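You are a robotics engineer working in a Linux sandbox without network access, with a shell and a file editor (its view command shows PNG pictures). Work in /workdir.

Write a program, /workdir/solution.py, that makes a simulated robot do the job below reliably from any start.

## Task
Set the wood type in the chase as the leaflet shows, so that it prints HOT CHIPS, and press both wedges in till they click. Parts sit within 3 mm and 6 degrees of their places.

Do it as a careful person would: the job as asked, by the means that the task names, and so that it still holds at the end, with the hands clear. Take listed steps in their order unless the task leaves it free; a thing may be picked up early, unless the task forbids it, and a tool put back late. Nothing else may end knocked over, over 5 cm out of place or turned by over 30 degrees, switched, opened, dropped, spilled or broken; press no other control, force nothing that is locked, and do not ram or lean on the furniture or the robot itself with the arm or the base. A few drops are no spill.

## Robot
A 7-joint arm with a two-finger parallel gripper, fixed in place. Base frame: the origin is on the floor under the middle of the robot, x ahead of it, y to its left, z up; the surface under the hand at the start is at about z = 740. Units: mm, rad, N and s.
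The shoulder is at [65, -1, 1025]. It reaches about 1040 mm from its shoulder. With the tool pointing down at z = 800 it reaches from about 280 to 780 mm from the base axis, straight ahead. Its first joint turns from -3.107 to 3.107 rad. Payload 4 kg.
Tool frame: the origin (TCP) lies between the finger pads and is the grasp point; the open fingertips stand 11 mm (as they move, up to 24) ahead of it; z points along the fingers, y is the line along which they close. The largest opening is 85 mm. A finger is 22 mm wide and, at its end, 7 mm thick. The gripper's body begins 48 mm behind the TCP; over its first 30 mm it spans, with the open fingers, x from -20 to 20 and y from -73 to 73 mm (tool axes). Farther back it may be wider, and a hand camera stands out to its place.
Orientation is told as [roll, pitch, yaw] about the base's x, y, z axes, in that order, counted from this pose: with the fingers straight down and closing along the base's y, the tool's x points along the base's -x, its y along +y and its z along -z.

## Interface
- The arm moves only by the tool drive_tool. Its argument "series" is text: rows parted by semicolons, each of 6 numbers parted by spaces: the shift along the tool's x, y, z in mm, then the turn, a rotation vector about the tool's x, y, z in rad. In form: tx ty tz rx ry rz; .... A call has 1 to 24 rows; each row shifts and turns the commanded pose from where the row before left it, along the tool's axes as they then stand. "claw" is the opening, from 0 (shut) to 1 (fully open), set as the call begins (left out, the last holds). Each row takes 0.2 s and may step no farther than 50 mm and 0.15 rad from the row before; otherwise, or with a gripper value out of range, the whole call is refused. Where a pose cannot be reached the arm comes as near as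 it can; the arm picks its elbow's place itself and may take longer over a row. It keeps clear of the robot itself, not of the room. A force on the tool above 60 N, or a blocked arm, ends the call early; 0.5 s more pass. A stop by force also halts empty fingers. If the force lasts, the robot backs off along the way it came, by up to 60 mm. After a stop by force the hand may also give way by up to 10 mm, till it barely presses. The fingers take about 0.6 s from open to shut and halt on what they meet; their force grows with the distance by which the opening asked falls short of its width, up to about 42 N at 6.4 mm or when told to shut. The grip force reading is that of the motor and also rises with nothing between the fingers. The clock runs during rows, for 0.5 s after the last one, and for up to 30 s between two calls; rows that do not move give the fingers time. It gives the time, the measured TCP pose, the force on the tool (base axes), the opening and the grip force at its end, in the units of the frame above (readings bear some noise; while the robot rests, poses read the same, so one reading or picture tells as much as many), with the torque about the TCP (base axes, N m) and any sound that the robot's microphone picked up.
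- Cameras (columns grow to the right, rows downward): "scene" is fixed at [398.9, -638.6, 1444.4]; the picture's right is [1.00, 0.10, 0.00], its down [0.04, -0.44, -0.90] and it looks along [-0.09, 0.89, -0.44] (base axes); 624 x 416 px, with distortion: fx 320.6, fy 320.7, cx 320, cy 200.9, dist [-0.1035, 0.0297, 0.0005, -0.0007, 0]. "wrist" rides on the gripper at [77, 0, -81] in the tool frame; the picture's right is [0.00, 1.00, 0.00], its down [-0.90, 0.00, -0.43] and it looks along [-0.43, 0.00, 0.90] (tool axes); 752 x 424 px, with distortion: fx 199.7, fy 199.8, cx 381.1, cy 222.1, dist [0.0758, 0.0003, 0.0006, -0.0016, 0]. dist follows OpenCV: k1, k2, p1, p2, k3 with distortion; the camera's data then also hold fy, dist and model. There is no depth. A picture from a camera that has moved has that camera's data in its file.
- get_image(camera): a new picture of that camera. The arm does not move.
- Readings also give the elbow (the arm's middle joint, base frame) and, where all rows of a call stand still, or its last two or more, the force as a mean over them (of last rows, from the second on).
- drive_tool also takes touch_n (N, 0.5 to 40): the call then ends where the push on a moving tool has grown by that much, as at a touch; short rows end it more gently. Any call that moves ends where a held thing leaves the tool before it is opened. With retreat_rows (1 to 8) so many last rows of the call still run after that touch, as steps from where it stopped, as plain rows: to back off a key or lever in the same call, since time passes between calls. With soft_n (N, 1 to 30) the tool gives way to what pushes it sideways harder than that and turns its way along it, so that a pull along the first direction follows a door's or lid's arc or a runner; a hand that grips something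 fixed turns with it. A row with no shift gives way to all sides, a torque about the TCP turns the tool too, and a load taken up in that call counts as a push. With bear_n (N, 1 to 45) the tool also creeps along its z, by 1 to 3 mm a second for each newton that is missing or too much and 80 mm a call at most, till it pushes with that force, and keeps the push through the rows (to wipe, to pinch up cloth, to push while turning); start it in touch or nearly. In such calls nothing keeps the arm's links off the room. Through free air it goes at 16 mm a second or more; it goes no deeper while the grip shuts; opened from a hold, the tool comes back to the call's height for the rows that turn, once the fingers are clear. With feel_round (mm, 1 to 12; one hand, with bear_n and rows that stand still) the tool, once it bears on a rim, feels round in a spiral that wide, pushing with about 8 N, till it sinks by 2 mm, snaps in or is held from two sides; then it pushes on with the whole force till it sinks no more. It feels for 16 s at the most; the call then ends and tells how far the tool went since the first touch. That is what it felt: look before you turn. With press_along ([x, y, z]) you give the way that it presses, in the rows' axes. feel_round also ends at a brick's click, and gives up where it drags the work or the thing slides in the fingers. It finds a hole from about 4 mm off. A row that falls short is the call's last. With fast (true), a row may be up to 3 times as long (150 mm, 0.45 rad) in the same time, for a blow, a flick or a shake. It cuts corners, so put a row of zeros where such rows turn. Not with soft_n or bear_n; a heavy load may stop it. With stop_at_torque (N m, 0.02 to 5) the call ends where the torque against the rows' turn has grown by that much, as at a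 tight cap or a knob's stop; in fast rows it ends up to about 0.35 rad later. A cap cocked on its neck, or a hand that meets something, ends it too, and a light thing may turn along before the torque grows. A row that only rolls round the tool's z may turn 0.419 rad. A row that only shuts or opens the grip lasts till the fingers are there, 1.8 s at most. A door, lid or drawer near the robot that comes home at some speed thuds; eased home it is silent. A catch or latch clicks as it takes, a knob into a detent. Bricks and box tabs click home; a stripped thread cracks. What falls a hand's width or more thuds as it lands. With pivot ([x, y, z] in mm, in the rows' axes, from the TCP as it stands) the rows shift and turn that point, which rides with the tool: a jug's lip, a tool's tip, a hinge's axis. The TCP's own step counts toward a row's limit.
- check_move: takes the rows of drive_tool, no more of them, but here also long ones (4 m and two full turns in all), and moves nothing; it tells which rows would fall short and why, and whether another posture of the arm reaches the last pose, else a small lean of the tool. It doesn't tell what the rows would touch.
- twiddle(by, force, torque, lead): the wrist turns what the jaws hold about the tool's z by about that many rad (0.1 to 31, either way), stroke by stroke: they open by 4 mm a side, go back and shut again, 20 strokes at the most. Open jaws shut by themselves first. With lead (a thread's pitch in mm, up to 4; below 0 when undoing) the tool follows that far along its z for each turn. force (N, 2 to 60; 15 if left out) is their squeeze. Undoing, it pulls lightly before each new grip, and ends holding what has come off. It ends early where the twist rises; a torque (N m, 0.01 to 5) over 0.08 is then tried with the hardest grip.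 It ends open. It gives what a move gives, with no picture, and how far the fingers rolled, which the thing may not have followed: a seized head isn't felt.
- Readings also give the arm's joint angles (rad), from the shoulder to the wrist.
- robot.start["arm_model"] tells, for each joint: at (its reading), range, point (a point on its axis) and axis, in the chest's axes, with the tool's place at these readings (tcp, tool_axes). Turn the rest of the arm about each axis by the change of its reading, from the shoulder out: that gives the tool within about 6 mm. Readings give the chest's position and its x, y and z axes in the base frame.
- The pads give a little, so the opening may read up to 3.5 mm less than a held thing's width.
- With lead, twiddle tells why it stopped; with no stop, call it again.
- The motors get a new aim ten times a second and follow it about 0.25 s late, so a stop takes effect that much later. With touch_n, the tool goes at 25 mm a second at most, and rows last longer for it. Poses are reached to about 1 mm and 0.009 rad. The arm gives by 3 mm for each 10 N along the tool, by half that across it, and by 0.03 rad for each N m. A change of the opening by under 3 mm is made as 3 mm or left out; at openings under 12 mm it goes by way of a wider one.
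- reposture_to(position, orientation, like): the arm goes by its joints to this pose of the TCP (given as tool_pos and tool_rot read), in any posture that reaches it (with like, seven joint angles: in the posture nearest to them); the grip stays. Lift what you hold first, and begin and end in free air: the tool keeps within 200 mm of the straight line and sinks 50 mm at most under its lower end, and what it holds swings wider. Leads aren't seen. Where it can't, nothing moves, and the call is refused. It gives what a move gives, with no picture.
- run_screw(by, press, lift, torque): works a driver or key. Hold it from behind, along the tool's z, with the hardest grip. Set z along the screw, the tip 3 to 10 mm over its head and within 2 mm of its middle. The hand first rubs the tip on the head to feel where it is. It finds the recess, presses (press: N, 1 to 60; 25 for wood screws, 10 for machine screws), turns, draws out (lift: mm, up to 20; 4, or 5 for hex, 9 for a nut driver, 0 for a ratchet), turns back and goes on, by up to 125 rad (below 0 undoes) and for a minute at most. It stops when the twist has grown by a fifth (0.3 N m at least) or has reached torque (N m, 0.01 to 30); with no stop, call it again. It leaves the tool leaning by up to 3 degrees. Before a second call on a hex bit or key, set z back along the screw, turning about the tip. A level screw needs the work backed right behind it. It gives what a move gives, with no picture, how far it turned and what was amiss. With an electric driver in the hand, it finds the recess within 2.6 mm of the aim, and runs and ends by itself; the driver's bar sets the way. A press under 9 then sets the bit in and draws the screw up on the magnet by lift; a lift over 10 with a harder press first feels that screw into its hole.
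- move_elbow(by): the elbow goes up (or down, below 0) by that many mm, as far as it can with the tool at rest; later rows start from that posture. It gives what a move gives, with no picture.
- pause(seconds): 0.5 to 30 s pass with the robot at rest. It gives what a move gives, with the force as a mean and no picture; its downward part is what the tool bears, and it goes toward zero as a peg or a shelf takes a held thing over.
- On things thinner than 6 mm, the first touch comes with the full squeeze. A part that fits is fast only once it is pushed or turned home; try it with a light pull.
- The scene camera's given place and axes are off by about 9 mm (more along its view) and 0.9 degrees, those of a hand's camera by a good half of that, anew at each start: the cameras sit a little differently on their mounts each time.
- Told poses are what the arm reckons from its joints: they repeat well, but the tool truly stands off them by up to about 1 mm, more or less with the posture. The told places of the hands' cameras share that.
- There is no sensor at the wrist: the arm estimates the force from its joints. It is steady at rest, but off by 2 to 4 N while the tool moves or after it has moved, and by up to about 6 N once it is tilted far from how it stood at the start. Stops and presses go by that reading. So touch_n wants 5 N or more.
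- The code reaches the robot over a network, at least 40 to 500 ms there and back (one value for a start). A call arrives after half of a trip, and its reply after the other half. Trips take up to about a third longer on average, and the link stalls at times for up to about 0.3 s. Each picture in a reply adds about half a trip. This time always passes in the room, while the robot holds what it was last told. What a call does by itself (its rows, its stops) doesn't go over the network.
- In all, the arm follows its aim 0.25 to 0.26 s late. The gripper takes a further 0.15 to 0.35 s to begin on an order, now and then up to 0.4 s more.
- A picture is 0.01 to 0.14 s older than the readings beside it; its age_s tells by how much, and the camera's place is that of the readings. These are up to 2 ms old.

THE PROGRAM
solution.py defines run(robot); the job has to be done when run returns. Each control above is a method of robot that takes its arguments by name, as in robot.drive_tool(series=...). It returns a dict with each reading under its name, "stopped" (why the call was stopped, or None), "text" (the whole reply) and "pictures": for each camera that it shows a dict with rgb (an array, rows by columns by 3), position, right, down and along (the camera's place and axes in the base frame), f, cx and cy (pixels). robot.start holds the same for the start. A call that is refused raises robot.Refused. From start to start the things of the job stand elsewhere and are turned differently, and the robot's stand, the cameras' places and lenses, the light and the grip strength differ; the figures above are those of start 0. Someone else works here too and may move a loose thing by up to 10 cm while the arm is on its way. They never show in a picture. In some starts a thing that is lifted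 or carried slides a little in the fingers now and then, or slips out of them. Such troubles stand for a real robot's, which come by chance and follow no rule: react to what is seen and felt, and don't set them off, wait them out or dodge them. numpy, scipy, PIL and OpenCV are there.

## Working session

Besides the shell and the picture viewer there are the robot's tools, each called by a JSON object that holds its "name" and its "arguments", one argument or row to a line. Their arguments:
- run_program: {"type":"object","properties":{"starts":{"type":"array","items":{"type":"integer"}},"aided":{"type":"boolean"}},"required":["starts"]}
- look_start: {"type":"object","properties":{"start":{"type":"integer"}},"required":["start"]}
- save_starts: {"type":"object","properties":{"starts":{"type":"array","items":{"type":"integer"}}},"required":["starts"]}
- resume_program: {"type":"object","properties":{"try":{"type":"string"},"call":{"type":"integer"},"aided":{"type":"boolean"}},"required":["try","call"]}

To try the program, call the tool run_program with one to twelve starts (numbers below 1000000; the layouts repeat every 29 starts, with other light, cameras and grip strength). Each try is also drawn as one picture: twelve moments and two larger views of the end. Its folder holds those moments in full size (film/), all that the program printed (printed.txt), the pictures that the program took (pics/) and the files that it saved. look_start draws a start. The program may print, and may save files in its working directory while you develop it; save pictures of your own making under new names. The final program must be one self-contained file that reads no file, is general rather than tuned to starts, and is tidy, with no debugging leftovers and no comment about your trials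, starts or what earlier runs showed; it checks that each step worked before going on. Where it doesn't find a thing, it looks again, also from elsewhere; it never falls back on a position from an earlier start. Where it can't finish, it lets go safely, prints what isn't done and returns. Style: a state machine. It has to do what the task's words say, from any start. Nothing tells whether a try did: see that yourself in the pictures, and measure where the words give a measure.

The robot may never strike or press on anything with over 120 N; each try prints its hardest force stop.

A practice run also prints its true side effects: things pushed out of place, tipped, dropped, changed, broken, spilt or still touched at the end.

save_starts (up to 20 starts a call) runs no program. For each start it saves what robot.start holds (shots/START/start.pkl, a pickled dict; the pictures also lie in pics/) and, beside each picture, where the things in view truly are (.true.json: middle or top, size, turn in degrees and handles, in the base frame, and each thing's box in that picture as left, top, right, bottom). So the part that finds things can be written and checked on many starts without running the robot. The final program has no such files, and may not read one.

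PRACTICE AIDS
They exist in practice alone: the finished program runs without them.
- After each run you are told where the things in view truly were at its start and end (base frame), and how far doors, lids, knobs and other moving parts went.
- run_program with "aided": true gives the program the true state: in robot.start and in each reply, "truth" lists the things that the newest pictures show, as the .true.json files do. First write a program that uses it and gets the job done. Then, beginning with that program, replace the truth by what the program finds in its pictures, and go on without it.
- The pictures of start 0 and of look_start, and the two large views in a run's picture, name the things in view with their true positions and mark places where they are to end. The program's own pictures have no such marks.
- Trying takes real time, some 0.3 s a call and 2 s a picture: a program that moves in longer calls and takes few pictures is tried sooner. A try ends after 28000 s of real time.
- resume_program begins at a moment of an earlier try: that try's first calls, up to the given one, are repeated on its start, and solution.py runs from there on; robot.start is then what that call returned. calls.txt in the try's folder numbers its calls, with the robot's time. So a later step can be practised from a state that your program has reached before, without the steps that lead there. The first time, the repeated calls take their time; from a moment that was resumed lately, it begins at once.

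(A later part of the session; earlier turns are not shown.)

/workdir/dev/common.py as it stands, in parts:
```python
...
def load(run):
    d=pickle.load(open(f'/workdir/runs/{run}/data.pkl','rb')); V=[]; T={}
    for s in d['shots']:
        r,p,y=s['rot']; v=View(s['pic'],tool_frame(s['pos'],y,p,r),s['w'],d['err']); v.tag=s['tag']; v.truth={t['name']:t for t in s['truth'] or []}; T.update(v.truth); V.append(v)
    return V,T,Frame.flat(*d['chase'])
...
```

{"name": "run_program", "arguments": {
  "starts": [1015,1016,1017,1019,1020,1022,1023,1024,1025,1027,1029,1030]
}}

```text
start 1015: the program ran to its end; ended at 558 s after 337 calls; force stops 0; side effects: none; picture: runs/017_start1015/film.png
truly, at the start (base frame, mm): chip picture block middle [188.0, 695.0, 752.0], turned -146.0 degrees; small letter t block middle [114.0, 488.0, 752.0], turned -116.0 degrees; small letter o block middle [237.0, 602.0, 752.0], turned -65.0 degrees; small letter h block middle [90.0, 685.0, 752.0], turned 35.0 degrees; large letter s block middle [375.0, 268.0, 752.0], turned -146.0 degrees; large letter p block middle [172.0, 511.0, 752.0], turned -125.0 degrees; large letter i block middle [605.0, 394.0, 752.0], turned 144.0 degrees; large letter h block middle [292.0, 664.0, 752.0], turned 12.0 degrees; large letter c block middle [320.0, 312.0, 752.0], turned -112.0 degrees; short wedge middle [280.0, 419.0, 748.0], turned 149.0 degrees; long wedge middle [131.0, 591.0, 748.0], turned -80.0 degrees; tube lid middle [-52.0, 641.0, 748.0], turned -45.0 degrees; fake chip stack middle [-108.0, 698.0, 758.0], turned -45.0 degrees; tube lid middle [10.0, 704.0, 748.0], turned -45.0 degrees; ballast weight middle [-161.0, 751.0, 765.0], turned -45.0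 degrees; fake chip stack middle [-46.0, 760.0, 758.0], turned -45.0 degrees
truly, at the end (base frame, mm): chip picture block middle [349.0, 544.0, 760.0], turned -45.0 degrees; small letter t block middle [382.0, 511.0, 760.0], turned -45.0 degrees; small letter o block middle [400.0, 493.0, 760.0], turned -45.0 degrees; small letter h block middle [420.0, 473.0, 760.0], turned 135.0 degrees; large letter s block middle [298.0, 522.0, 760.0], turned 135.0 degrees; large letter p block middle [319.0, 500.0, 760.0], turned -45.0 degrees; large letter i block middle [336.0, 483.0, 760.0], turned 135.0 degrees; large letter h block middle [356.0, 464.0, 760.0], turned 135.0 degrees; large letter c block middle [381.0, 439.0, 760.0], turned -45.0 degrees; short wedge middle [435.0, 457.0, 766.0], turned -45.0 degrees; long wedge middle [398.0, 420.0, 765.0], turned -45.0 degrees; title type leaflet middle [503.0, 683.0, 873.0], turned -46.0 degrees; proof card middle [708.0, 433.0, 741.0], turned -52.0 degrees; tube lid middle [10.0, 704.0, 748.0], turned -45.0 degrees; tube lid middle [73.0, 766.0, 748.0], turned -45.0 degrees
The type is set and both wedges have clicked.

start 1016: the program ran to its end; ended at 658 s after 380 calls; force stops 0; side effects: none; picture: runs/017_start1016/film.png
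truly, at the start (base frame, mm): chip picture block middle [232.0, 501.0, 752.0], turned 77.0 degrees; small letter t block middle [636.0, 392.0, 752.0], turned 95.0 degrees; small letter o block middle [388.0, 604.0, 752.0], turned -99.0 degrees; small letter h block middle [283.0, 772.0, 752.0], turned -53.0 degrees; large letter s block middle [515.0, 245.0, 752.0], turned 95.0 degrees; large letter p block middle [462.0, 531.0, 752.0], turned -132.0 degrees; large letter i block middle [628.0, 287.0, 752.0], turned 143.0 degrees; large letter h block middle [219.0, 600.0, 752.0], turned 131.0 degrees; large letter c block middle [427.0, 123.0, 752.0], turned -68.0 degrees; short wedge middle [109.0, 541.0, 748.0], turned -142.0 degrees; long wedge middle [548.0, 350.0, 748.0], turned 52.0 degrees
truly, at the end (base frame, mm): chip picture block middle [384.0, 508.0, 760.0], turned -45.0 degrees; small letter t block middle [417.0, 475.0, 760.0], turned -45.0 degrees; small letter o block middle [435.0, 457.0, 760.0], turned 135.0 degrees; small letter h block middle [455.0, 438.0, 760.0], turned -45.0 degrees; large letter s block middle [333.0, 486.0, 760.0], turned 135.0 degrees; large letter p block middle [354.0, 465.0, 760.0], turned -45.0 degrees; large letter i block middle [373.0, 447.0, 760.0], turned 135.0 degrees; large letter h block middle [392.0, 427.0, 760.0], turned -45.0 degrees; large letter c block middle [417.0, 403.0, 760.0], turned -45.0 degrees; short wedge middle [471.0, 422.0, 765.0], turned -45.0 degrees; long wedge middle [434.0, 385.0, 765.0], turned -45.0 degrees; title type leaflet middle [547.0, 665.0, 873.0], turned -48.0 degrees; proof card middle [744.0, 397.0, 741.0], turned -52.0 degrees; tube lid middle [46.0, 668.0, 748.0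], turned -45.0 degrees; tube lid middle [108.0, 730.0, 748.0], turned -45.0 degrees
SET_DOWN: the arm was stopped on its way (stopped in row 11: the held thing left the tool; the commanded pose is now the measured one)
The type is set and both wedges have clicked.

start 1017: the program ran to its end; ended at 572 s after 317 calls; force stops 0; side effects: none; picture: runs/017_start1017/film.png
truly, at the start (base frame, mm): chip picture block middle [402.0, 252.0, 752.0], turned -16.0 degrees; small letter t block middle [578.0, 111.0, 752.0], turned -29.0 degrees; small letter o block middle [427.0, 537.0, 752.0], turned 45.0 degrees; small letter h block middle [347.0, 560.0, 752.0], turned -39.0 degrees; large letter s block middle [620.0, 192.0, 752.0], turned -4.0 degrees; large letter p block middle [122.0, 446.0, 752.0], turned -144.0 degrees; large letter i block middle [593.0, 373.0, 752.0], turned -45.0 degrees; large letter h block middle [133.0, 553.0, 752.0], turned 75.0 degrees; large letter c block middle [516.0, 205.0, 752.0], turned 109.0 degrees; short wedge middle [361.0, 329.0, 748.0], turned 53.0 degrees; long wedge middle [286.0, 309.0, 748.0], turned 163.0 degrees
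truly, at the end (base frame, mm): chip picture block middle [420.0, 472.0, 760.0], turned -45.0 degrees; small letter t block middle [453.0, 439.0, 760.0], turned -45.0 degrees; small letter o block middle [471.0, 422.0, 760.0], turned -45.0 degrees; small letter h block middle [490.0, 403.0, 760.0], turned -45.0 degrees; large letter s block middle [368.0, 451.0, 760.0], turned -45.0 degrees; large letter p block middle [390.0, 430.0, 760.0], turned -45.0 degrees; large letter i block middle [408.0, 411.0, 760.0], turned -45.0 degrees; large letter h block middle [427.0, 392.0, 760.0], turned 135.0 degrees; large letter c block middle [452.0, 367.0, 760.0], turned -45.0 degrees; short wedge middle [506.0, 387.0, 765.0], turned -45.0 degrees; long wedge middle [469.0, 350.0, 765.0], turned -45.0 degrees; title type leaflet middle [581.0, 648.0, 873.0], turned -55.0 degrees; proof card middle [779.0, 362.0, 741.0], turned -52.0 degrees; tube lid middle [81.0, 633.0, 748.0], turned -45.0 degrees; tube lid middle [143.0, 695.0, 748.0], turned -45.0 degrees
INSERT: the arm was stopped on its way (stopped in row 8: the held thing left the tool; the commanded pose is now the measured one)
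PICK: the small T is not in the grip as it should be
The type is set and both wedges have clicked.

start 1019: the program ran to its end; ended at 560 s after 322 calls; force stops 0; side effects: none; picture: runs/017_start1019/film.png
truly, at the start (base frame, mm): chip picture block middle [138.0, 533.0, 752.0], turned -154.0 degrees; small letter t block middle [249.0, 442.0, 752.0], turned 1.0 degrees; small letter o block middle [204.0, 703.0, 752.0], turned -8.0 degrees; small letter h block middle [50.0, 680.0, 752.0], turned -92.0 degrees; large letter s block middle [284.0, 350.0, 752.0], turned -32.0 degrees; large letter p block middle [75.0, 611.0, 752.0], turned 65.0 degrees; large letter i block middle [449.0, 246.0, 752.0], turned -57.0 degrees; large letter h block middle [197.0, 487.0, 752.0], turned 29.0 degrees; large letter c block middle [406.0, 326.0, 752.0], turned -93.0 degrees; short wedge middle [55.0, 537.0, 748.0], turned 115.0 degrees; long wedge middle [527.0, 418.0, 748.0], turned -118.0 degrees; tube lid middle [-87.0, 677.0, 748.0], turned -45.0 degrees
truly, at the end (base frame, mm): chip picture block middle [313.0, 579.0, 760.0], turned -45.0 degrees; small letter t block middle [347.0, 546.0, 760.0], turned -45.0 degrees; small letter o block middle [365.0, 528.0, 760.0], turned -45.0 degrees; small letter h block middle [384.0, 509.0, 760.0], turned 135.0 degrees; large letter s block middle [262.0, 557.0, 760.0], turned -45.0 degrees; large letter p block middle [283.0, 535.0, 760.0], turned -45.0 degrees; large letter i block middle [302.0, 517.0, 760.0], turned -45.0 degrees; large letter h block middle [321.0, 498.0, 760.0], turned -45.0 degrees; large letter c block middle [346.0, 473.0, 760.0], turned -45.0 degrees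; short wedge middle [400.0, 493.0, 765.0], turned 135.0 degrees; long wedge middle [363.0, 456.0, 765.0], turned -45.0 degrees; title type leaflet middle [455.0, 757.0, 873.0], turned -36.0 degrees; proof card middle [673.0, 468.0, 741.0], turned -52.0 degrees; tube lid middle [-25.0, 739.0, 748.0], turned -45.0 degrees; tube lid middle [37.0, 801.0, 748.0], turned -45.0 degrees
The type is set and both wedges have clicked.

start 1020: the program ran to its end; ended at 565 s after 313 calls; force stops 0; side effects: none; picture: runs/017_start1020/film.png
truly, at the start (base frame, mm): chip picture block middle [243.0, 448.0, 752.0], turned -73.0 degrees; small letter t block middle [307.0, 692.0, 752.0], turned -29.0 degrees; small letter o block middle [102.0, 627.0, 752.0], turned -170.0 degrees; small letter h block middle [113.0, 537.0, 752.0], turned -70.0 degrees; large letter s block middle [555.0, 407.0, 752.0], turned -98.0 degrees; large letter p block middle [235.0, 600.0, 752.0], turned -22.0 degrees; large letter i block middle [617.0, 346.0, 752.0], turned 128.0 degrees; large letter h block middle [372.0, 296.0, 752.0], turned -114.0 degrees; large letter c block middle [501.0, 288.0, 752.0], turned -25.0 degrees; short wedge middle [180.0, 370.0, 748.0], turned -117.0 degrees; long wedge middle [374.0, 193.0, 748.0], turned -119.0 degrees; proof card middle [709.0, 433.0, 741.0], turned -52.0 degrees; title type leaflet middle [510.0, 720.0, 873.0], turned -51.0 degrees
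truly, at the end (base frame, mm): chip picture block middle [349.0, 544.0, 760.0], turned -45.0 degrees; small letter t block middle [382.0, 510.0, 760.0], turned -45.0 degrees; small letter o block middle [400.0, 493.0, 760.0], turned 135.0 degrees; small letter h block middle [419.0, 474.0, 760.0], turned -45.0 degrees; large letter s block middle [298.0, 522.0, 760.0], turned -45.0 degrees; large letter p block middle [318.0, 500.0, 760.0], turned -45.0 degrees; large letter i block middle [336.0, 482.0, 760.0], turned 135.0 degrees; large letter h block middle [356.0, 463.0, 760.0], turned -45.0 degrees; large letter c block middle [381.0, 438.0, 760.0], turned -45.0 degrees; short wedge middle [435.0, 457.0, 765.0], turned -45.0 degrees; long wedge middle [398.0, 420.0, 765.0], turned -45.0 degrees; title type leaflet middle [510.0, 720.0, 873.0], turned -51.0 degrees; proof card middle [709.0, 433.0, 741.0], turned -52.0 degrees; tube lid middle [11.0, 704.0, 748.0], turned -45.0 degrees; tube lid middle [73.0, 766.0, 748.0], turned -45.0 degrees
The type is set and both wedges have clicked.

start 1022: the program ran to its end; ended at 596 s after 345 calls; force stops 0; side effects: none; picture: runs/017_start1022/film.png
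truly, at the start (base frame, mm): chip picture block middle [232.0, 470.0, 752.0], turned -82.0 degrees; small letter t block middle [520.0, 212.0, 752.0], turned 25.0 degrees; small letter o block middle [380.0, 611.0, 752.0], turned -17.0 degrees; small letter h block middle [144.0, 561.0, 752.0], turned 180.0 degrees; large letter s block middle [335.0, 329.0, 752.0], turned -109.0 degrees; large letter p block middle [120.0, 447.0, 752.0], turned 78.0 degrees; large letter i block middle [569.0, 447.0, 752.0], turned -122.0 degrees; large letter h block middle [615.0, 368.0, 752.0], turned -116.0 degrees; large letter c block middle [495.0, 54.0, 752.0], turned -79.0 degrees; short wedge middle [255.0, 584.0, 748.0], turned 11.0 degrees; long wedge middle [288.0, 398.0, 748.0], turned 104.0 degrees; tube lid middle [19.0, 571.0, 748.0], turned -45.0 degrees; fake chip stack middle [-38.0, 627.0, 758.0], turned -45.0 degrees; tube lid middle [81.0, 633.0, 748.0], turned -45.0 degrees
truly, at the end (base frame, mm): chip picture block middle [420.0, 473.0, 760.0], turned -45.0 degrees; small letter t block middle [453.0, 440.0, 760.0], turned -44.0 degrees; small letter o block middle [471.0, 422.0, 760.0], turned -45.0 degrees; small letter h block middle [490.0, 402.0, 760.0], turned 135.0 degrees; large letter s block middle [368.0, 450.0, 760.0], turned -45.0 degrees; large letter p block middle [390.0, 429.0, 760.0], turned -45.0 degrees; large letter i block middle [407.0, 412.0, 760.0], turned 135.0 degrees; large letter h block middle [427.0, 393.0, 760.0], turned -45.0 degrees; large letter c block middle [451.0, 367.0, 760.0], turned -45.0 degrees; short wedge middle [506.0, 387.0, 765.0], turned -45.0 degrees; long wedge middle [469.0, 350.0, 765.0],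 turned -45.0 degrees; title type leaflet middle [571.0, 662.0, 873.0], turned -47.0 degrees; proof card middle [779.0, 362.0, 741.0], turned -52.0 degrees; tube lid middle [81.0, 633.0, 748.0], turned -45.0 degrees; tube lid middle [143.0, 695.0, 748.0], turned -45.0 degrees
The type is set and both wedges have clicked.

start 1023: the program ran to its end; ended at 648 s after 357 calls; force stops 0; side effects: none; picture: runs/017_start1023/film.png
truly, at the start (base frame, mm): chip picture block middle [336.0, 460.0, 752.0], turned -41.0 degrees; small letter t block middle [238.0, 429.0, 752.0], turned -111.0 degrees; small letter o block middle [291.0, 536.0, 752.0], turned -46.0 degrees; small letter h block middle [258.0, 679.0, 752.0], turned 17.0 degrees; large letter s block middle [524.0, 320.0, 752.0], turned -180.0 degrees; large letter p block middle [289.0, 752.0, 752.0], turned -30.0 degrees; large letter i block middle [660.0, 360.0, 752.0], turned 103.0 degrees; large letter h block middle [388.0, 718.0, 752.0], turned -144.0 degrees; large letter c block middle [442.0, 281.0, 752.0], turned -145.0 degrees; short wedge middle [342.0, 662.0, 748.0], turned -103.0 degrees; long wedge middle [440.0, 409.0, 748.0], turned -166.0 degrees
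truly, at the end (base frame, mm): chip picture block middle [455.0, 579.0, 760.0], turned -45.0 degrees; small letter t block middle [488.0, 546.0, 760.0], turned -45.0 degrees; small letter o block middle [506.0, 528.0, 760.0], turned -45.0 degrees; small letter h block middle [526.0, 509.0, 760.0], turned -45.0 degrees; large letter s block middle [403.0, 557.0, 760.0], turned 135.0 degrees; large letter p block middle [425.0, 535.0, 760.0], turned -46.0 degrees; large letter i block middle [443.0, 518.0, 760.0], turned -45.0 degrees; large letter h block middle [462.0, 498.0, 760.0], turned 135.0 degrees; large letter c block middle [487.0, 473.0, 760.0], turned -45.0 degrees; short wedge middle [541.0, 493.0, 765.0], turned -45.0 degrees; long wedge middle [504.0, 456.0, 765.0], turned -45.0 degrees; title type leaflet middle [620.0, 714.0, 873.0], turned -43.0 degrees; proof card middle [814.0, 468.0, 741.0], turned -52.0 degrees; tube lid middle [117.0, 739.0, 748.0], turned -45.0 degrees; tube lid middle [179.0, 801.0, 748.0], turned -45.0 degrees
The type is set and both wedges have clicked.

start 1024: the program ran to its end; ended at 453 s after 280 calls; force stops 0; side effects: none; picture: runs/017_start1024/film.png
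truly, at the start (base frame, mm): chip picture block middle [105.0, 422.0, 752.0], turned -133.0 degrees; small letter t block middle [581.0, 234.0, 752.0], turned 4.0 degrees; small letter o block middle [372.0, 562.0, 752.0], turned 79.0 degrees; small letter h block middle [297.0, 242.0, 752.0], turned -78.0 degrees; large letter s block middle [453.0, 98.0, 752.0], turned -111.0 degrees; large letter p block middle [169.0, 342.0, 752.0], turned 119.0 degrees; large letter i block middle [542.0, 131.0, 752.0], turned -154.0 degrees; large letter h block middle [492.0, 435.0, 752.0], turned -59.0 degrees; large letter c block middle [472.0, 201.0, 752.0], turned 113.0 degrees; short wedge middle [271.0, 355.0, 748.0], turned -33.0 degrees; long wedge middle [551.0, 362.0, 748.0], turned -147.0 degrees; proof card middle [744.0, 327.0, 741.0], turned -52.0 degrees; title type leaflet middle [578.0, 589.0, 873.0], turned -51.0 degrees
truly, at the end (base frame, mm): chip picture block middle [384.0, 438.0, 760.0], turned -45.0 degrees; small letter t block middle [417.0, 404.0, 760.0], turned -45.0 degrees; small letter o block middle [436.0, 386.0, 760.0], turned 135.0 degrees; small letter h block middle [455.0, 367.0, 760.0], turned -45.0 degrees; large letter s block middle [333.0, 415.0, 760.0], turned -45.0 degrees; large letter p block middle [354.0, 394.0, 760.0], turned -45.0 degrees; large letter i block middle [372.0, 377.0, 760.0], turned 136.0 degrees; large letter h block middle [392.0, 357.0, 760.0], turned -45.0 degrees; large letter c block middle [416.0, 332.0, 760.0], turned -45.0 degrees; short wedge middle [470.0, 351.0, 765.0], turned -45.0 degrees; long wedge middle [434.0, 314.0, 765.0], turned -45.0 degrees; title type leaflet middle [578.0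, 589.0, 873.0], turned -51.0 degrees; proof card middle [744.0, 327.0, 741.0], turned -52.0 degrees; tube lid middle [46.0, 598.0, 748.0], turned -45.0 degrees; tube lid middle [108.0, 660.0, 748.0], turned -45.0 degrees
The type is set and both wedges have clicked.

start 1025: the program ran to its end; ended at 720 s after 365 calls; force stops 0; side effects: none; picture: runs/017_start1025/film.png
truly, at the start (base frame, mm): chip picture block middle [242.0, 407.0, 752.0], turned 164.0 degrees; small letter t block middle [502.0, 273.0, 752.0], turned -38.0 degrees; small letter o block middle [241.0, 836.0, 752.0], turned 90.0 degrees; small letter h block middle [254.0, 653.0, 752.0], turned 50.0 degrees; large letter s block middle [215.0, 512.0, 752.0], turned 67.0 degrees; large letter p block middle [143.0, 451.0, 752.0], turned 162.0 degrees; large letter i block middle [339.0, 292.0, 752.0], turned 167.0 degrees; large letter h block middle [475.0, 509.0, 752.0], turned -133.0 degrees; large letter c block middle [640.0, 364.0, 752.0], turned -139.0 degrees; short wedge middle [96.0, 519.0, 748.0], turned 19.0 degrees; long wedge middle [138.0, 603.0, 748.0], turned -58.0 degrees; tube lid middle [-52.0, 641.0, 748.0], turned -45.0 degrees
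truly, at the end (base frame, mm): chip picture block middle [349.0, 544.0, 760.0], turned -45.0 degrees; small letter t block middle [382.0, 510.0, 760.0], turned -45.0 degrees; small letter o block middle [401.0, 492.0, 760.0], turned -45.0 degrees; small letter h block middle [420.0, 473.0, 760.0], turned 135.0 degrees; large letter s block middle [298.0, 521.0, 760.0], turned 135.0 degrees; large letter p block middle [319.0, 500.0, 760.0], turned -44.0 degrees; large letter i block middle [337.0, 482.0, 760.0], turned 135.0 degrees; large letter h block middle [356.0, 463.0, 760.0], turned -45.0 degrees; large letter c block middle [381.0, 438.0, 760.0], turned -45.0 degrees; short wedge middle [435.0, 457.0, 765.0], turned -45.0 degrees; long wedge middle [398.0, 420.0, 765.0], turned -45.0 degrees; title type leaflet middle [530.0, 672.0, 873.0], turned -46.0 degrees; proof card middle [709.0, 433.0, 741.0], turned -52.0 degrees; tube lid middle [11.0, 704.0, 748.0], turned -45.0 degrees; tube lid middle [73.0, 766.0, 748.0], turned -45.0 degrees
The type is set and both wedges have clicked.

start 1027: the program ran to its end; ended at 698 s after 386 calls; force stops 0; side effects: none; picture: runs/017_start1027/film.png
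truly, at the start (base frame, mm): chip picture block middle [271.0, 413.0, 752.0], turned 79.0 degrees; small letter t block middle [422.0, 379.0, 752.0], turned 21.0 degrees; small letter o block middle [245.0, 613.0, 752.0], turned -176.0 degrees; small letter h block middle [461.0, 284.0, 752.0], turned -174.0 degrees; large letter s block middle [345.0, 344.0, 752.0], turned -141.0 degrees; large letter p block middle [372.0, 631.0, 752.0], turned 129.0 degrees; large letter i block middle [709.0, 362.0, 752.0], turned 154.0 degrees; large letter h block middle [383.0, 807.0, 752.0], turned 116.0 degrees; large letter c block middle [622.0, 344.0, 752.0], turned -121.0 degrees; short wedge middle [510.0, 538.0, 748.0], turned 105.0 degrees; long wedge middle [140.0, 536.0, 748.0], turned -84.0 degrees; tube lid middle [19.0, 641.0, 748.0], turned -45.0 degrees; tube lid middle [81.0, 704.0, 748.0], turned -45.0 degrees; fake chip stack middle [-38.0, 698.0, 758.0], turned -45.0 degrees; fake chip stack middle [25.0, 760.0, 758.0], turned -45.0 degrees; tube lid middle [143.0, 766.0, 748.0], turned -45.0 degrees
truly, at the end (base frame, mm): chip picture block middle [420.0, 544.0, 760.0], turned -45.0 degrees; small letter t block middle [452.0, 511.0, 760.0], turned -45.0 degrees; small letter o block middle [471.0, 493.0, 760.0], turned 134.0 degrees; small letter h block middle [490.0, 473.0, 760.0], turned 135.0 degrees; large letter s block middle [368.0, 522.0, 760.0], turned 135.0 degrees; large letter p block middle [390.0, 500.0, 760.0], turned -45.0 degrees; large letter i block middle [407.0, 483.0, 760.0], turned 135.0 degrees; large letter h block middle [427.0, 463.0, 760.0], turned 135.0 degrees; large letter c block middle [452.0, 438.0, 760.0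], turned -45.0 degrees; short wedge middle [506.0, 457.0, 765.0], turned -45.0 degrees; long wedge middle [469.0, 421.0, 765.0], turned -45.0 degrees; title type leaflet middle [606.0, 655.0, 873.0], turned -47.0 degrees; proof card middle [779.0, 433.0, 741.0], turned -52.0 degrees; tube lid middle [81.0, 704.0, 748.0], turned -45.0 degrees; tube lid middle [143.0, 766.0, 748.0], turned -45.0 degrees
SET_DOWN: the arm was stopped on its way (stopped in row 1: the held thing left the tool; the commanded pose is now the measured one)
INSERT: the arm was stopped on its way (stopped in row 6: the held thing left the tool; the commanded pose is now the measured one)
The type is set and both wedges have clicked.

start 1029: the program ran to its end; ended at 477 s after 255 calls; force stops 0; side effects: none; picture: runs/017_start1029/film.png
truly, at the start (base frame, mm): chip picture block middle [64.0, 457.0, 752.0], turned 145.0 degrees; small letter t block middle [247.0, 342.0, 752.0], turned -132.0 degrees; small letter o block middle [198.0, 658.0, 752.0], turned 93.0 degrees; small letter h block middle [305.0, 300.0, 752.0], turned 109.0 degrees; large letter s block middle [156.0, 477.0, 752.0], turned -178.0 degrees; large letter p block middle [111.0, 605.0, 752.0], turned 155.0 degrees; large letter i block middle [462.0, 322.0, 752.0], turned 1.0 degrees; large letter h block middle [301.0, 614.0, 752.0], turned 97.0 degrees; large letter c block middle [272.0, 225.0, 752.0], turned 101.0 degrees; short wedge middle [234.0, 584.0, 748.0], turned 24.0 degrees; long wedge middle [495.0, 236.0, 748.0], turned 121.0 degrees; tube lid middle [-87.0, 606.0, 748.0], turned -45.0 degrees; tube lid middle [-25.0, 668.0, 748.0], turned -45.0 degrees;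 tube lid middle [37.0, 730.0, 748.0], turned -45.0 degrees
truly, at the end (base frame, mm): chip picture block middle [313.0, 508.0, 760.0], turned -45.0 degrees; small letter t block middle [347.0, 475.0, 760.0], turned -45.0 degrees; small letter o block middle [364.0, 457.0, 760.0], turned 135.0 degrees; small letter h block middle [384.0, 438.0, 760.0], turned 135.0 degrees; large letter s block middle [262.0, 486.0, 760.0], turned 135.0 degrees; large letter p block middle [284.0, 464.0, 760.0], turned -45.0 degrees; large letter i block middle [301.0, 447.0, 760.0], turned -45.0 degrees; large letter h block middle [321.0, 428.0, 760.0], turned 135.0 degrees; large letter c block middle [346.0, 403.0, 760.0], turned -45.0 degrees; short wedge middle [400.0, 422.0, 765.0], turned -46.0 degrees; long wedge middle [363.0, 385.0, 765.0], turned -45.0 degrees; title type leaflet middle [502.0, 637.0, 873.0], turned -41.0 degrees; proof card middle [673.0, 397.0, 741.0], turned -52.0 degrees; tube lid middle [-25.0, 668.0, 748.0], turned -45.0 degrees; tube lid middle [37.0, 730.0, 748.0], turned -45.0 degrees
The type is set and both wedges have clicked.

start 1030: the program ran to its end; ended at 19 s after 16 calls; force stops 0; side effects: none; picture: runs/017_start1030/film.png
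truly, at the start (base frame, mm): chip picture block middle [165.0, 419.0, 752.0], turned -132.0 degrees; small letter t block middle [602.0, 342.0, 752.0], turned -141.0 degrees; small letter o block middle [301.0, 706.0, 752.0], turned -46.0 degrees; small letter h block middle [245.0, 436.0, 752.0], turned 144.0 degrees; large letter s block middle [683.0, 300.0, 752.0], turned -167.0 degrees; large letter p block middle [302.0, 324.0, 752.0], turned 33.0 degrees; large letter i block middle [480.0, 236.0, 752.0], turned 51.0 degrees; large letter h block middle [351.0, 658.0, 752.0], turned 25.0 degrees; large letter c block middle [506.0, 326.0, 752.0], turned -58.0 degrees; short wedge middle [392.0, 318.0, 748.0], turned 44.0 degrees; long wedge middle [394.0, 220.0, 748.0], turned 31.0 degrees
truly, at the end (base frame, mm): chip picture block middle [165.0, 419.0, 752.0], turned -132.0 degrees; small letter t block middle [602.0, 342.0, 752.0], turned -141.0 degrees; small letter o block middle [301.0, 706.0, 752.0], turned -46.0 degrees; small letter h block middle [245.0, 436.0, 752.0], turned 144.0 degrees; large letter s block middle [683.0, 300.0, 752.0], turned -167.0 degrees; large letter p block middle [302.0, 324.0, 752.0], turned 33.0 degrees; large letter i block middle [480.0, 236.0, 752.0], turned 51.0 degrees; large letter h block middle [351.0, 658.0, 752.0], turned 25.0 degrees; large letter c block middle [506.0, 326.0, 752.0], turned -58.0 degrees; short wedge middle [392.0, 318.0, 748.0], turned 44.0 degrees; long wedge middle [394.0, 220.0, 748.0], turned 31.0 degrees
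CALIBRATE: the arm does not reach its pose
CALIBRATE: the arm does not reach its pose
FIND_CHASE: the arm does not reach its pose
Not done: picture block, small T, small O, small H, short wedge, large S, large P, large I, large H, large C, long wedge
```

```bash
cd /workdir; cut -c1-220 runs/017_start1030/log.txt; sed -n '1,16p' runs/017_start1030/texts.txt | cut -c1-300; python3 dev/b2.py 017 2>&1 | cut -c1-170 | grep -v "held thing left"; awk '/^INSERT short wedge/,/^LOCATE/' runs/017_start1015/log.txt | cut -c1-170
```

```text
FIND_CHASE None
  2 t4 rows9 cl1 at[319.1,-270.0,319.8] miss[22.0,19.7,40.2] rpy[0.0,0.2,-27.5] F[0.6,0.5,2.3] w85.1 j[1.5,1.5]   
  4 t8 rows7 cl1 at[-285.5,-67.6,320.6] miss[-215.9,133.8,0.7] rpy[-0.2,-0.4,6.6] F[-0.2,1.9,1.5] w85.1 j[1.5,1.4]   
 cpu 4.1
CALIBRATE None
  6 t10 rows6 cl1 at[113.0,-98.4,312.9] miss[-62.3,40.2,-7.3] rpy[0.2,0.1,14.4] F[0.4,0.3,1.5] w85.1 j[1.7,1.2]   {'out of reach,approached as far as the arm can': 'row 3 (row 3: joint 1 at its end (1 is at the shoulder)
  7 t11 rows2  at[113.1,-98.5,313.2] miss[113.1,-68.5,13.2] rpy[0.3,0.1,14.4] F[0.4,0.3,1.5] w85.1 j[1.7,1.2]   
TROUBLE the arm does not reach its pose
RECOVER None
  8 t12 rows1  at[113.1,-98.5,313.2] miss[0.0,0.0,0.0] rpy[0.3,0.1,14.4] F[0.4,0.2,1.6] w85.1 j[1.7,1.2]   
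FIND_CHASE None
  9 t13 rows1 cl1 at[110.1,-127.6,320.3] miss[-2.9,-29.1,7.1] rpy[0.2,-0.1,15.5] F[-0.4,1.8,0.8] w85.1 j[1.7,1.2]   
CALIBRATE None
  11 t15 rows4 cl1 at[96.3,-113.3,317.2] miss[-15.6,14.5,-2.9] rpy[-0.1,-0.1,17.2] F[-0.5,1.0,0.4] w85.1 j[1.6,1.3]   {'out of reach,approached as far as the arm can': 'row 1 (row 1: joint 1 at its end (1 is at the shoul
  12 t16 rows2  at[96.6,-113.4,317.2] miss[96.6,-83.4,17.2] rpy[0.0,-0.1,17.2] F[-0.4,0.9,0.4] w85.1 j[1.6,1.3]   
TROUBLE the arm does not reach its pose
RECOVER None
  13 t17 rows1  at[96.6,-113.4,317.2] miss[0.0,0.0,0.0] rpy[0.0,-0.1,17.2] F[-0.3,0.9,0.3] w85.1 j[1.6,1.3]   
FIND_CHASE None
  14 t18 rows7 cl1 at[92.1,-114.3,318.2] miss[-4.5,-0.9,1.0] rpy[0.5,-0.1,17.7] F[0.9,1.3,1.4] w85.1 j[1.6,1.3]   {'out of reach,approached as far as the arm can': 'row 1 (row 1: joint 1 at its end (1 is at the shoulder)
  15 t19 rows2  at[92.1,-114.3,318.1] miss[243.3,72.0,-1.9] rpy[0.5,0.0,17.7] F[0.9,1.4,1.4] w85.1 j[1.6,1.3]   
TROUBLE the arm does not reach its pose
RECOVER None
  16 t19 rows1  at[92.1,-114.3,318.1] miss[0.0,0.0,0.0] rpy[0.5,0.0,17.7] F[0.9,1.5,1.4] w85.1 j[1.6,1.3]   
GIVE_UP None
LEAVE None
--- 2
clock: 4.1
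tool_pos: [489.4, -21.4, 1059.8]
tool_rot: [0.0, 0.003, -1.248]
force: [0.8, -0.1, 2.3]
wrist_torque: [-0.06, 0.21, -0.1]
grip_width: 85.1
finger_force: 0.0
joint angles: [2.265, -0.534, 1.857, 1.492, 0.508, 1.494, 1.487]
elbow: [204.1, -152.2, 1389.9]
joints allow a turn about the tool's z of: [4.887, -2.094]
chest position: [-0.0, 0.0, 1024.9]
chest axes: [[1.0, 0.0, 0.0], [0.0, 1.0, 0.0], [0.0, 0.0, 1.0]]
--- 4
clock: 7.5
tool_pos: [427.1, 224.6, 1060.6]
== 017_start1015 {'SURVEY': 1, 'PICK': 19, 'SEARCH': 0, 'ADJUST': 2, 'RECOVER': 0} low 0.85 end -0.7 -0.8 -1.1 0.0 0.1 -0.5 -1.0 -1.1 -1.2 -0.8 -0.6
== 017_start1016 {'SURVEY': 1, 'PICK': 22, 'SEARCH': 3, 'ADJUST': 4, 'RECOVER': 1} low 0.83 end -0.5 -0.6 -0.7 -0.2 -0.7 -0.5 -0.9 -0.1 -0.2 0.2 -0.8
== 017_start1017 {'SURVEY': 1, 'PICK': 17, 'SEARCH': 2, 'ADJUST': 0, 'RECOVER': 2} low 0.86 end 0.6 0.2 -0.0 -0.2 -0.8 -0.3 -0.8 0.6 0.0 0.2 -0.7
    the small T is not in the grip as it should be
== 017_start1019 {'SURVEY': 1, 'PICK': 18, 'SEARCH': 0, 'ADJUST': 2, 'RECOVER': 0} low 0.88 end -0.2 -0.5 -0.4 -0.3 -0.6 -0.2 -0.8 0.6 0.2 0.1 -0.6
== 017_start1020 {'SURVEY': 1, 'PICK': 17, 'SEARCH': 1, 'ADJUST': 1, 'RECOVER': 0} low 0.86 end -0.3 -0.8 -1.0 -1.4 -0.8 -0.4 -1.0 -0.7 -1.1 0.1 -0.7
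== 017_start1022 {'SURVEY': 2, 'PICK': 17, 'SEARCH': 3, 'ADJUST': 2, 'RECOVER': 0} low 0.87 end -0.2 0.1 0.2 0.0 -0.3 0.0 -0.4 -0.7 -0.6 0.6 -0.4
     found large C other end [283,-364,65] tilt 93 yaw 15 sc 0.00  ->CHOOSE
     found large C side [243,74,54] tilt 99 yaw -91 sc 0.00  ->CHOOSE
     found large C other side [-7,168,60] tilt 88 yaw -168 sc 0.00  ->CHOOSE
== 017_start1023 {'SURVEY': 1, 'PICK': 20, 'SEARCH': 0, 'ADJUST': 1, 'RECOVER': 0} low 0.79 end -0.3 -0.9 -1.0 -0.2 -0.7 -0.3 -0.5 -0.7 -0.1 0.4 -0.6
== 017_start1024 {'SURVEY': 1, 'PICK': 15, 'SEARCH': 0, 'ADJUST': 1, 'RECOVER': 0} low 0.83 end -0.8 -1.2 -0.5 -0.2 -1.0 -0.7 -1.3 -1.8 -0.3 -0.4 -0.9
== 017_start1025 {'SURVEY': 2, 'PICK': 17, 'SEARCH': 5, 'ADJUST': 0, 'RECOVER': 0} low 0.84 end -1.0 -0.8 -0.2 -0.3 -0.8 -1.1 -0.9 -0.6 -0.7 -0.0 -0.6
     found large P other side [-273,-211,48] tilt 49 yaw 171 sc -0.00  ->CHOOSE
     found large P other side [153,218,58] tilt 111 yaw 14 sc 0.00  ->CHOOSE
     found large P upright [65,97,12] tilt 11 yaw 89 sc 0.57  ->SEARCH
     found large P upright [66,93,12] tilt 4 yaw -88 sc 0.54  ->CHOOSE
     found large P other side [152,180,70] tilt 92 yaw -138 sc 0.00  ->CHOOSE
== 017_start1027 {'SURVEY': 1, 'PICK': 21, 'SEARCH': 3, 'ADJUST': 1, 'RECOVER': 2} low 0.83 end -0.6 -1.1 -0.6 -0.0 -0.8 -0.4 -0.6 -1.0 -0.9 0.1 -0.7
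== 017_start1029 {'SURVEY': 1, 'PICK': 13, 'SEARCH': 0, 'ADJUST': 0, 'RECOVER': 0} low 0.87 end -0.4 -0.9 -1.0 -0.4 -0.7 -0.3 -0.5 -0.6 -0.6 0.0 -0.6
== 017_start1030 {'SURVEY': 0, 'PICK': 0, 'SEARCH': 0, 'ADJUST': 0, 'RECOVER': 3} low 1 end 
    the arm does not reach its pose
INSERT short wedge
  164 t281 rows2  at[-30.5,-139.9,96.4] miss[0.5,0.6,49.8] rpy[-0.1,0.0,-158.7] F[-1.1,-0.7,-0.6] w30.0 j[0.8,-1.8]   
  165 t283 rows8  at[75.6,31.5,96.4] miss[106.4,171.9,0.4] rpy[0.0,0.1,-179.9] F[-0.1,-0.9,-1.3] w30.0 j[1.1,-1.8]   
  166 t284 rows1  at[75.2,31.6,83.7] miss[-0.2,0.8,-12.3] rpy[0.0,0.1,-179.9] F[0.4,-0.8,-1.1] w30.0 j[1.0,-1.8]   
 slide -0.2 0.4
  168 t287 rows10 to14 at[74.6,31.0,55.1] miss[-0.8,0.2,-28.8] rpy[0.1,0.1,-179.9] F[0.6,-1.5,2.5] w30.0 j[1.0,-1.8]   
  169 t288 rows1 cl0.41 at[74.8,30.8,53.4] miss[-0.8,0.1,-0.5] rpy[0.1,0.1,-179.9] F[0.7,-0.3,-0.5] w34.8 j[1.0,-1.8]   
  170 t289 rows3  at[75.2,30.9,95.8] miss[-0.4,0.3,41.9] rpy[0.0,0.1,-179.9] F[0.5,-0.4,-2.2] w34.8 j[1.1,-1.7]   
CHECK short wedge
 set [-1.2 -0.1  0. ] 0.4 1.0 drift 0.8
CHOOSE short wedge
PRESS short wedge
  172 t291 rows1 cl0 at[74.8,30.3,94.7] miss[-0.7,-0.4,-1.2] rpy[0.0,0.1,-179.9] F[0.8,-0.4,-1.6] w0.0 j[1.1,-1.7]   
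  173 t293 rows5 to10 at[74.8,30.1,71.0] miss[-0.1,-0.0,-23.8] rpy[0.1,0.1,-179.9] F[-2.0,-0.3,-1.5] w0.0 j[1.0,-1.8]   
  174 t295 rows10 to35 at[74.6,31.1,66.1] miss[-0.4,1.0,-5.7] rpy[-0.2,0.2,-179.9] F[-0.0,-6.5,19.6] w0.0 j[1.0,-1.8]   {'heard': 'snap'}
  175 t297 rows5  at[74.5,30.5,96.8] miss[-0.5,0.4,44.0] rpy[0.0,0.1,-179.9] F[-0.5,-0.4,-1.0] w0.0 j[1.1,-1.8]   
CHOOSE short wedge
LOCATE large S
```

View /workdir/runs/017_start1030/film.png

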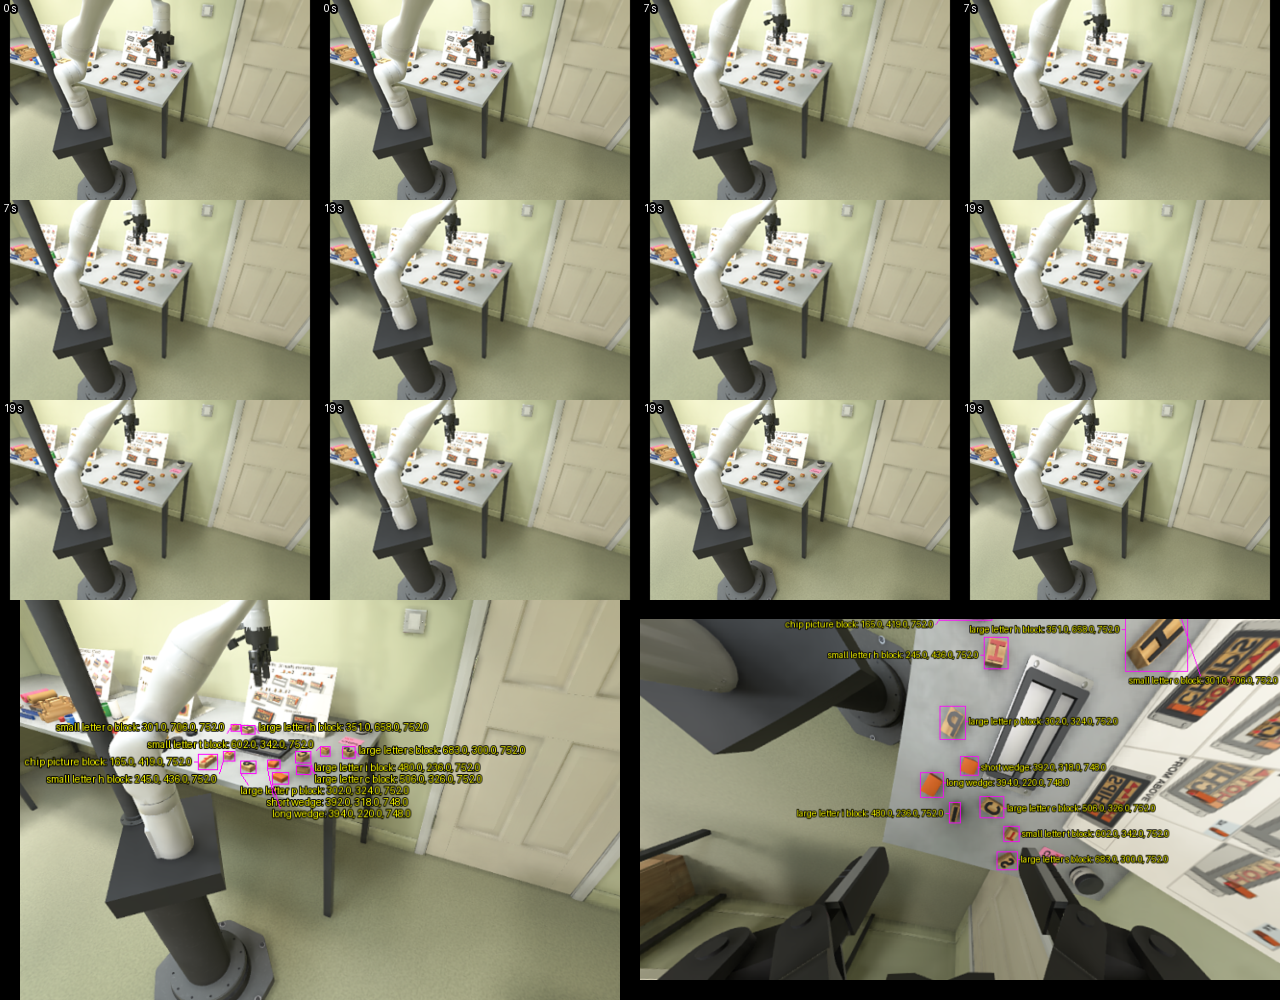

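```bash
cd /workdir; python3 - <<'E'
import pickle,glob,numpy as np,re
for s in range(29):
    st=pickle.load(open(f'shots/{s}/start.pkl','rb')); print(s,np.round(st['tool_pos']).astype(int).tolist(),np.round(st['tool_rot'],1).tolist(),np.round(st['joint angles'],1).tolist(),end=' | ' if s%2==0 else '\n')
print()
print([np.round(r,2).tolist() for r in st['arm_model']['range']])
for d in sorted(glob.glob('runs/017*'))+['runs/013_start15']:
    t=open(d+'/texts.txt').read(); J=np.array([eval(x) for x in re.findall(r'joint angles: (\[.*?\])',t)]); print(d[9:],J[0].round(1).tolist(),'j3',J[:,2].min().round(1),J[:,2].max().round(1),'j2',J[:,1].min().round(1),'j1',J[:,0].min().round(1),J[:,0].max().round(1))
E
```

```text
0 [143, 437, 1065] [0.0, 0.0, 0.0] [1.3, 0.3, -0.1, 1.4, 0.0, 1.4, 1.7] | 1 [420, 308, 1080] [0.0, -0.0, -0.0] [0.7, 0.4, -0.0, 1.3, 0.0, 1.5, 2.4]
2 [235, 395, 1012] [0.0, 0.0, 0.0] [1.2, 0.3, 0.0, 1.6, -0.0, 1.2, 2.0] | 3 [460, 4, 1041] [0.0, -0.0, -0.0] [-0.8, 0.8, -1.7, 1.6, 0.8, 1.7, 2.3]
4 [485, 245, 1035] [0.0, 0.0, 0.0] [0.3, 0.5, -0.4, 1.3, 0.2, 1.4, 2.5] | 5 [308, 359, 1070] [0.0, 0.0, -0.0] [0.9, 0.3, -0.0, 1.4, 0.0, 1.4, 2.2]
6 [219, 404, 1067] [0.0, 0.0, 0.0] [1.2, 0.3, 0.0, 1.4, -0.0, 1.4, 2.0] | 7 [542, 41, 996] [0.0, 0.0, 0.0] [-0.4, 0.6, -0.9, 1.4, 0.5, 1.4, 2.6]
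8 [409, 241, 1090] [0.0, 0.0, 0.0] [0.4, 0.3, -0.2, 1.4, 0.1, 1.5, 2.5] | 9 [120, 357, 1082] [0.0, 0.0, 0.0] [1.4, 0.1, -0.0, 1.6, 0.0, 1.4, 1.7]
10 [122, 437, 1071] [0.0, 0.0, -0.0] [1.4, 0.3, 0.0, 1.4, -0.0, 1.4, 1.7] | 11 [386, 349, 998] [0.0, 0.0, 0.0] [0.7, 0.4, -0.1, 1.4, 0.1, 1.3, 2.3]
12 [428, 168, 1088] [0.0, 0.0, 0.0] [0.0, 0.3, -0.5, 1.5, 0.1, 1.5, 2.6] | 13 [162, 430, 1060] [0.0, 0.0, 0.0] [1.3, 0.3, -0.1, 1.4, 0.0, 1.4, 1.8]
14 [422, 189, 1028] [0.0, 0.0, 0.0] [-0.0, 0.3, -0.7, 1.6, 0.2, 1.3, 2.5] | 15 [199, 415, 1004] [0.0, 0.0, 0.0] [1.2, 0.3, -0.0, 1.6, 0.0, 1.2, 1.9]
16 [286, 413, 1048] [0.0, 0.0, 0.0] [1.1, 0.4, 0.0, 1.4, -0.0, 1.4, 2.1] | 17 [309, 340, 1079] [0.0, 0.0, 0.0] [0.9, 0.3, -0.0, 1.4, 0.0, 1.4, 2.2]
18 [452, 301, 1060] [0.0, 0.0, 0.0] [0.6, 0.5, -0.1, 1.2, 0.0, 1.5, 2.5] | 19 [448, 250, 993] [0.0, 0.0, 0.0] [0.2, 0.5, -0.5, 1.5, 0.2, 1.2, 2.4]
20 [540, 58, 1015] [-0.0, 0.0, -0.0] [-0.4, 0.6, -0.9, 1.4, 0.5, 1.4, 2.6] | 21 [424, 178, 1090] [0.0, 0.0, 0.0] [0.1, 0.3, -0.5, 1.4, 0.1, 1.5, 2.6]
22 [452, 301, 1054] [-0.0, 0.0, 0.0] [0.6, 0.5, -0.1, 1.2, 0.0, 1.4, 2.5] | 23 [268, 454, 997] [0.0, 0.0, 0.0] [1.1, 0.5, 0.0, 1.4, -0.0, 1.3, 2.0]
24 [442, 186, 1055] [0.0, 0.0, 0.0] [0.0, 0.3, -0.6, 1.5, 0.2, 1.4, 2.5] | 25 [260, 379, 1030] [0.0, 0.0, 0.0] [1.1, 0.3, -0.0, 1.5, 0.0, 1.3, 2.0]
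26 [508, 72, 1016] [0.0, 0.0, 0.0] [-0.4, 0.5, -0.9, 1.5, 0.4, 1.4, 2.6] | 27 [479, 258, 1005] [0.0, -0.0, -0.0] [0.3, 0.5, -0.4, 1.4, 0.2, 1.3, 2.4]
28 [342, 392, 1024] [0.0, -0.0, 0.0] [1.0, 0.4, 0.1, 1.4, -0.0, 1.3, 2.2] | 
[[-3.05, 3.05], [-2.2, 2.2], [-3.05, 3.05], [0.03, 2.53], [-3.05, 3.05], [-2.04, 2.04], [-3.05, 3.05]]
start1015 [1.5, 0.4, -0.6, 1.4, 0.2, 1.4, 1.7] j3 -1.5 0.1 j2 0.4 j1 -0.1 1.7
start1016 [0.9, 0.6, -0.1, 1.1, 0.1, 1.5, 1.9] j3 -1.0 1.0 j2 0.5 j1 0.0 1.9
start1017 [0.5, 0.6, -0.5, 1.2, 0.3, 1.5, 1.8] j3 -0.7 1.0 j2 0.4 j1 0.1 1.9
start1019 [1.5, 0.3, -0.5, 1.4, 0.2, 1.4, 1.8] j3 -1.4 0.3 j2 0.3 j1 0.1 1.6
start1020 [1.0, 0.6, -0.1, 1.1, 0.1, 1.5, 1.8] j3 -1.5 1.1 j2 0.4 j1 -0.1 1.9
start1022 [1.6, 0.3, -0.1, 1.5, 0.0, 1.4, 1.9] j3 -1.3 0.5 j2 0.3 j1 -0.2 1.9
start1023 [0.9, 0.8, 0.0, 0.6, -0.0, 1.7, 2.0] j3 -0.8 1.0 j2 0.6 j1 0.1 1.8
start1024 [0.6, 0.5, -0.5, 1.3, 0.2, 1.4, 1.8] j3 -1.0 0.6 j2 0.4 j1 -0.4 1.9
start1025 [1.1, 0.6, 0.0, 1.1, -0.0, 1.5, 1.8] j3 -1.5 1.0 j2 0.5 j1 -0.2 1.9
start1027 [1.4, 0.3, -0.1, 1.5, 0.0, 1.4, 1.9] j3 -1.2 1.0 j2 0.3 j1 -0.1 1.9
start1029 [1.1, 0.5, 0.1, 1.3, -0.0, 1.4, 1.8] j3 -1.4 1.0 j2 0.4 j1 -0.5 1.9
start1030 [2.3, -0.5, 1.9, 1.5, 0.5, 1.5, 1.5] j3 1.5 1.9 j2 -0.8 j1 2.3 3.1
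start15 [1.0, 0.5, 0.1, 1.1, -0.0, 1.5, 2.0] j3 -1.0 1.0 j2 0.5 j1 -0.1 2.0
```

{"name": "save_starts", "arguments": {
  "starts": [1030,44,73,102,131,2000,2001,2002,2003,2004,2005,2006,2007,2008,2009,2010,2011,2012,2013,2014]
}}

```text
shots/1030: start.pkl, pics/000_scene.true.json, pics/000_wrist.true.json
shots/44: start.pkl, pics/000_scene.true.json, pics/000_wrist.true.json
shots/73: start.pkl, pics/000_scene.true.json, pics/000_wrist.true.json
shots/102: start.pkl, pics/000_scene.true.json, pics/000_wrist.true.json
shots/131: start.pkl, pics/000_scene.true.json, pics/000_wrist.true.json
shots/2000: start.pkl, pics/000_scene.true.json, pics/000_wrist.true.json
shots/2001: start.pkl, pics/000_scene.true.json, pics/000_wrist.true.json
shots/2002: start.pkl, pics/000_scene.true.json, pics/000_wrist.true.json
shots/2003: start.pkl, pics/000_scene.true.json, pics/000_wrist.true.json
shots/2004: start.pkl, pics/000_scene.true.json, pics/000_wrist.true.json
shots/2005: start.pkl, pics/000_scene.true.json, pics/000_wrist.true.json
shots/2006: start.pkl, pics/000_scene.true.json, pics/000_wrist.true.json
shots/2007: start.pkl, pics/000_scene.true.json, pics/000_wrist.true.json
shots/2008: start.pkl, pics/000_scene.true.json, pics/000_wrist.true.json
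shots/2009: start.pkl, pics/000_scene.true.json, pics/000_wrist.true.json
shots/2010: start.pkl, pics/000_scene.true.json, pics/000_wrist.true.json
shots/2011: start.pkl, pics/000_scene.true.json, pics/000_wrist.true.json
shots/2012: start.pkl, pics/000_scene.true.json, pics/000_wrist.true.json
shots/2013: start.pkl, pics/000_scene.true.json, pics/000_wrist.true.json
shots/2014: start.pkl, pics/000_scene.true.json, pics/000_wrist.true.json
```

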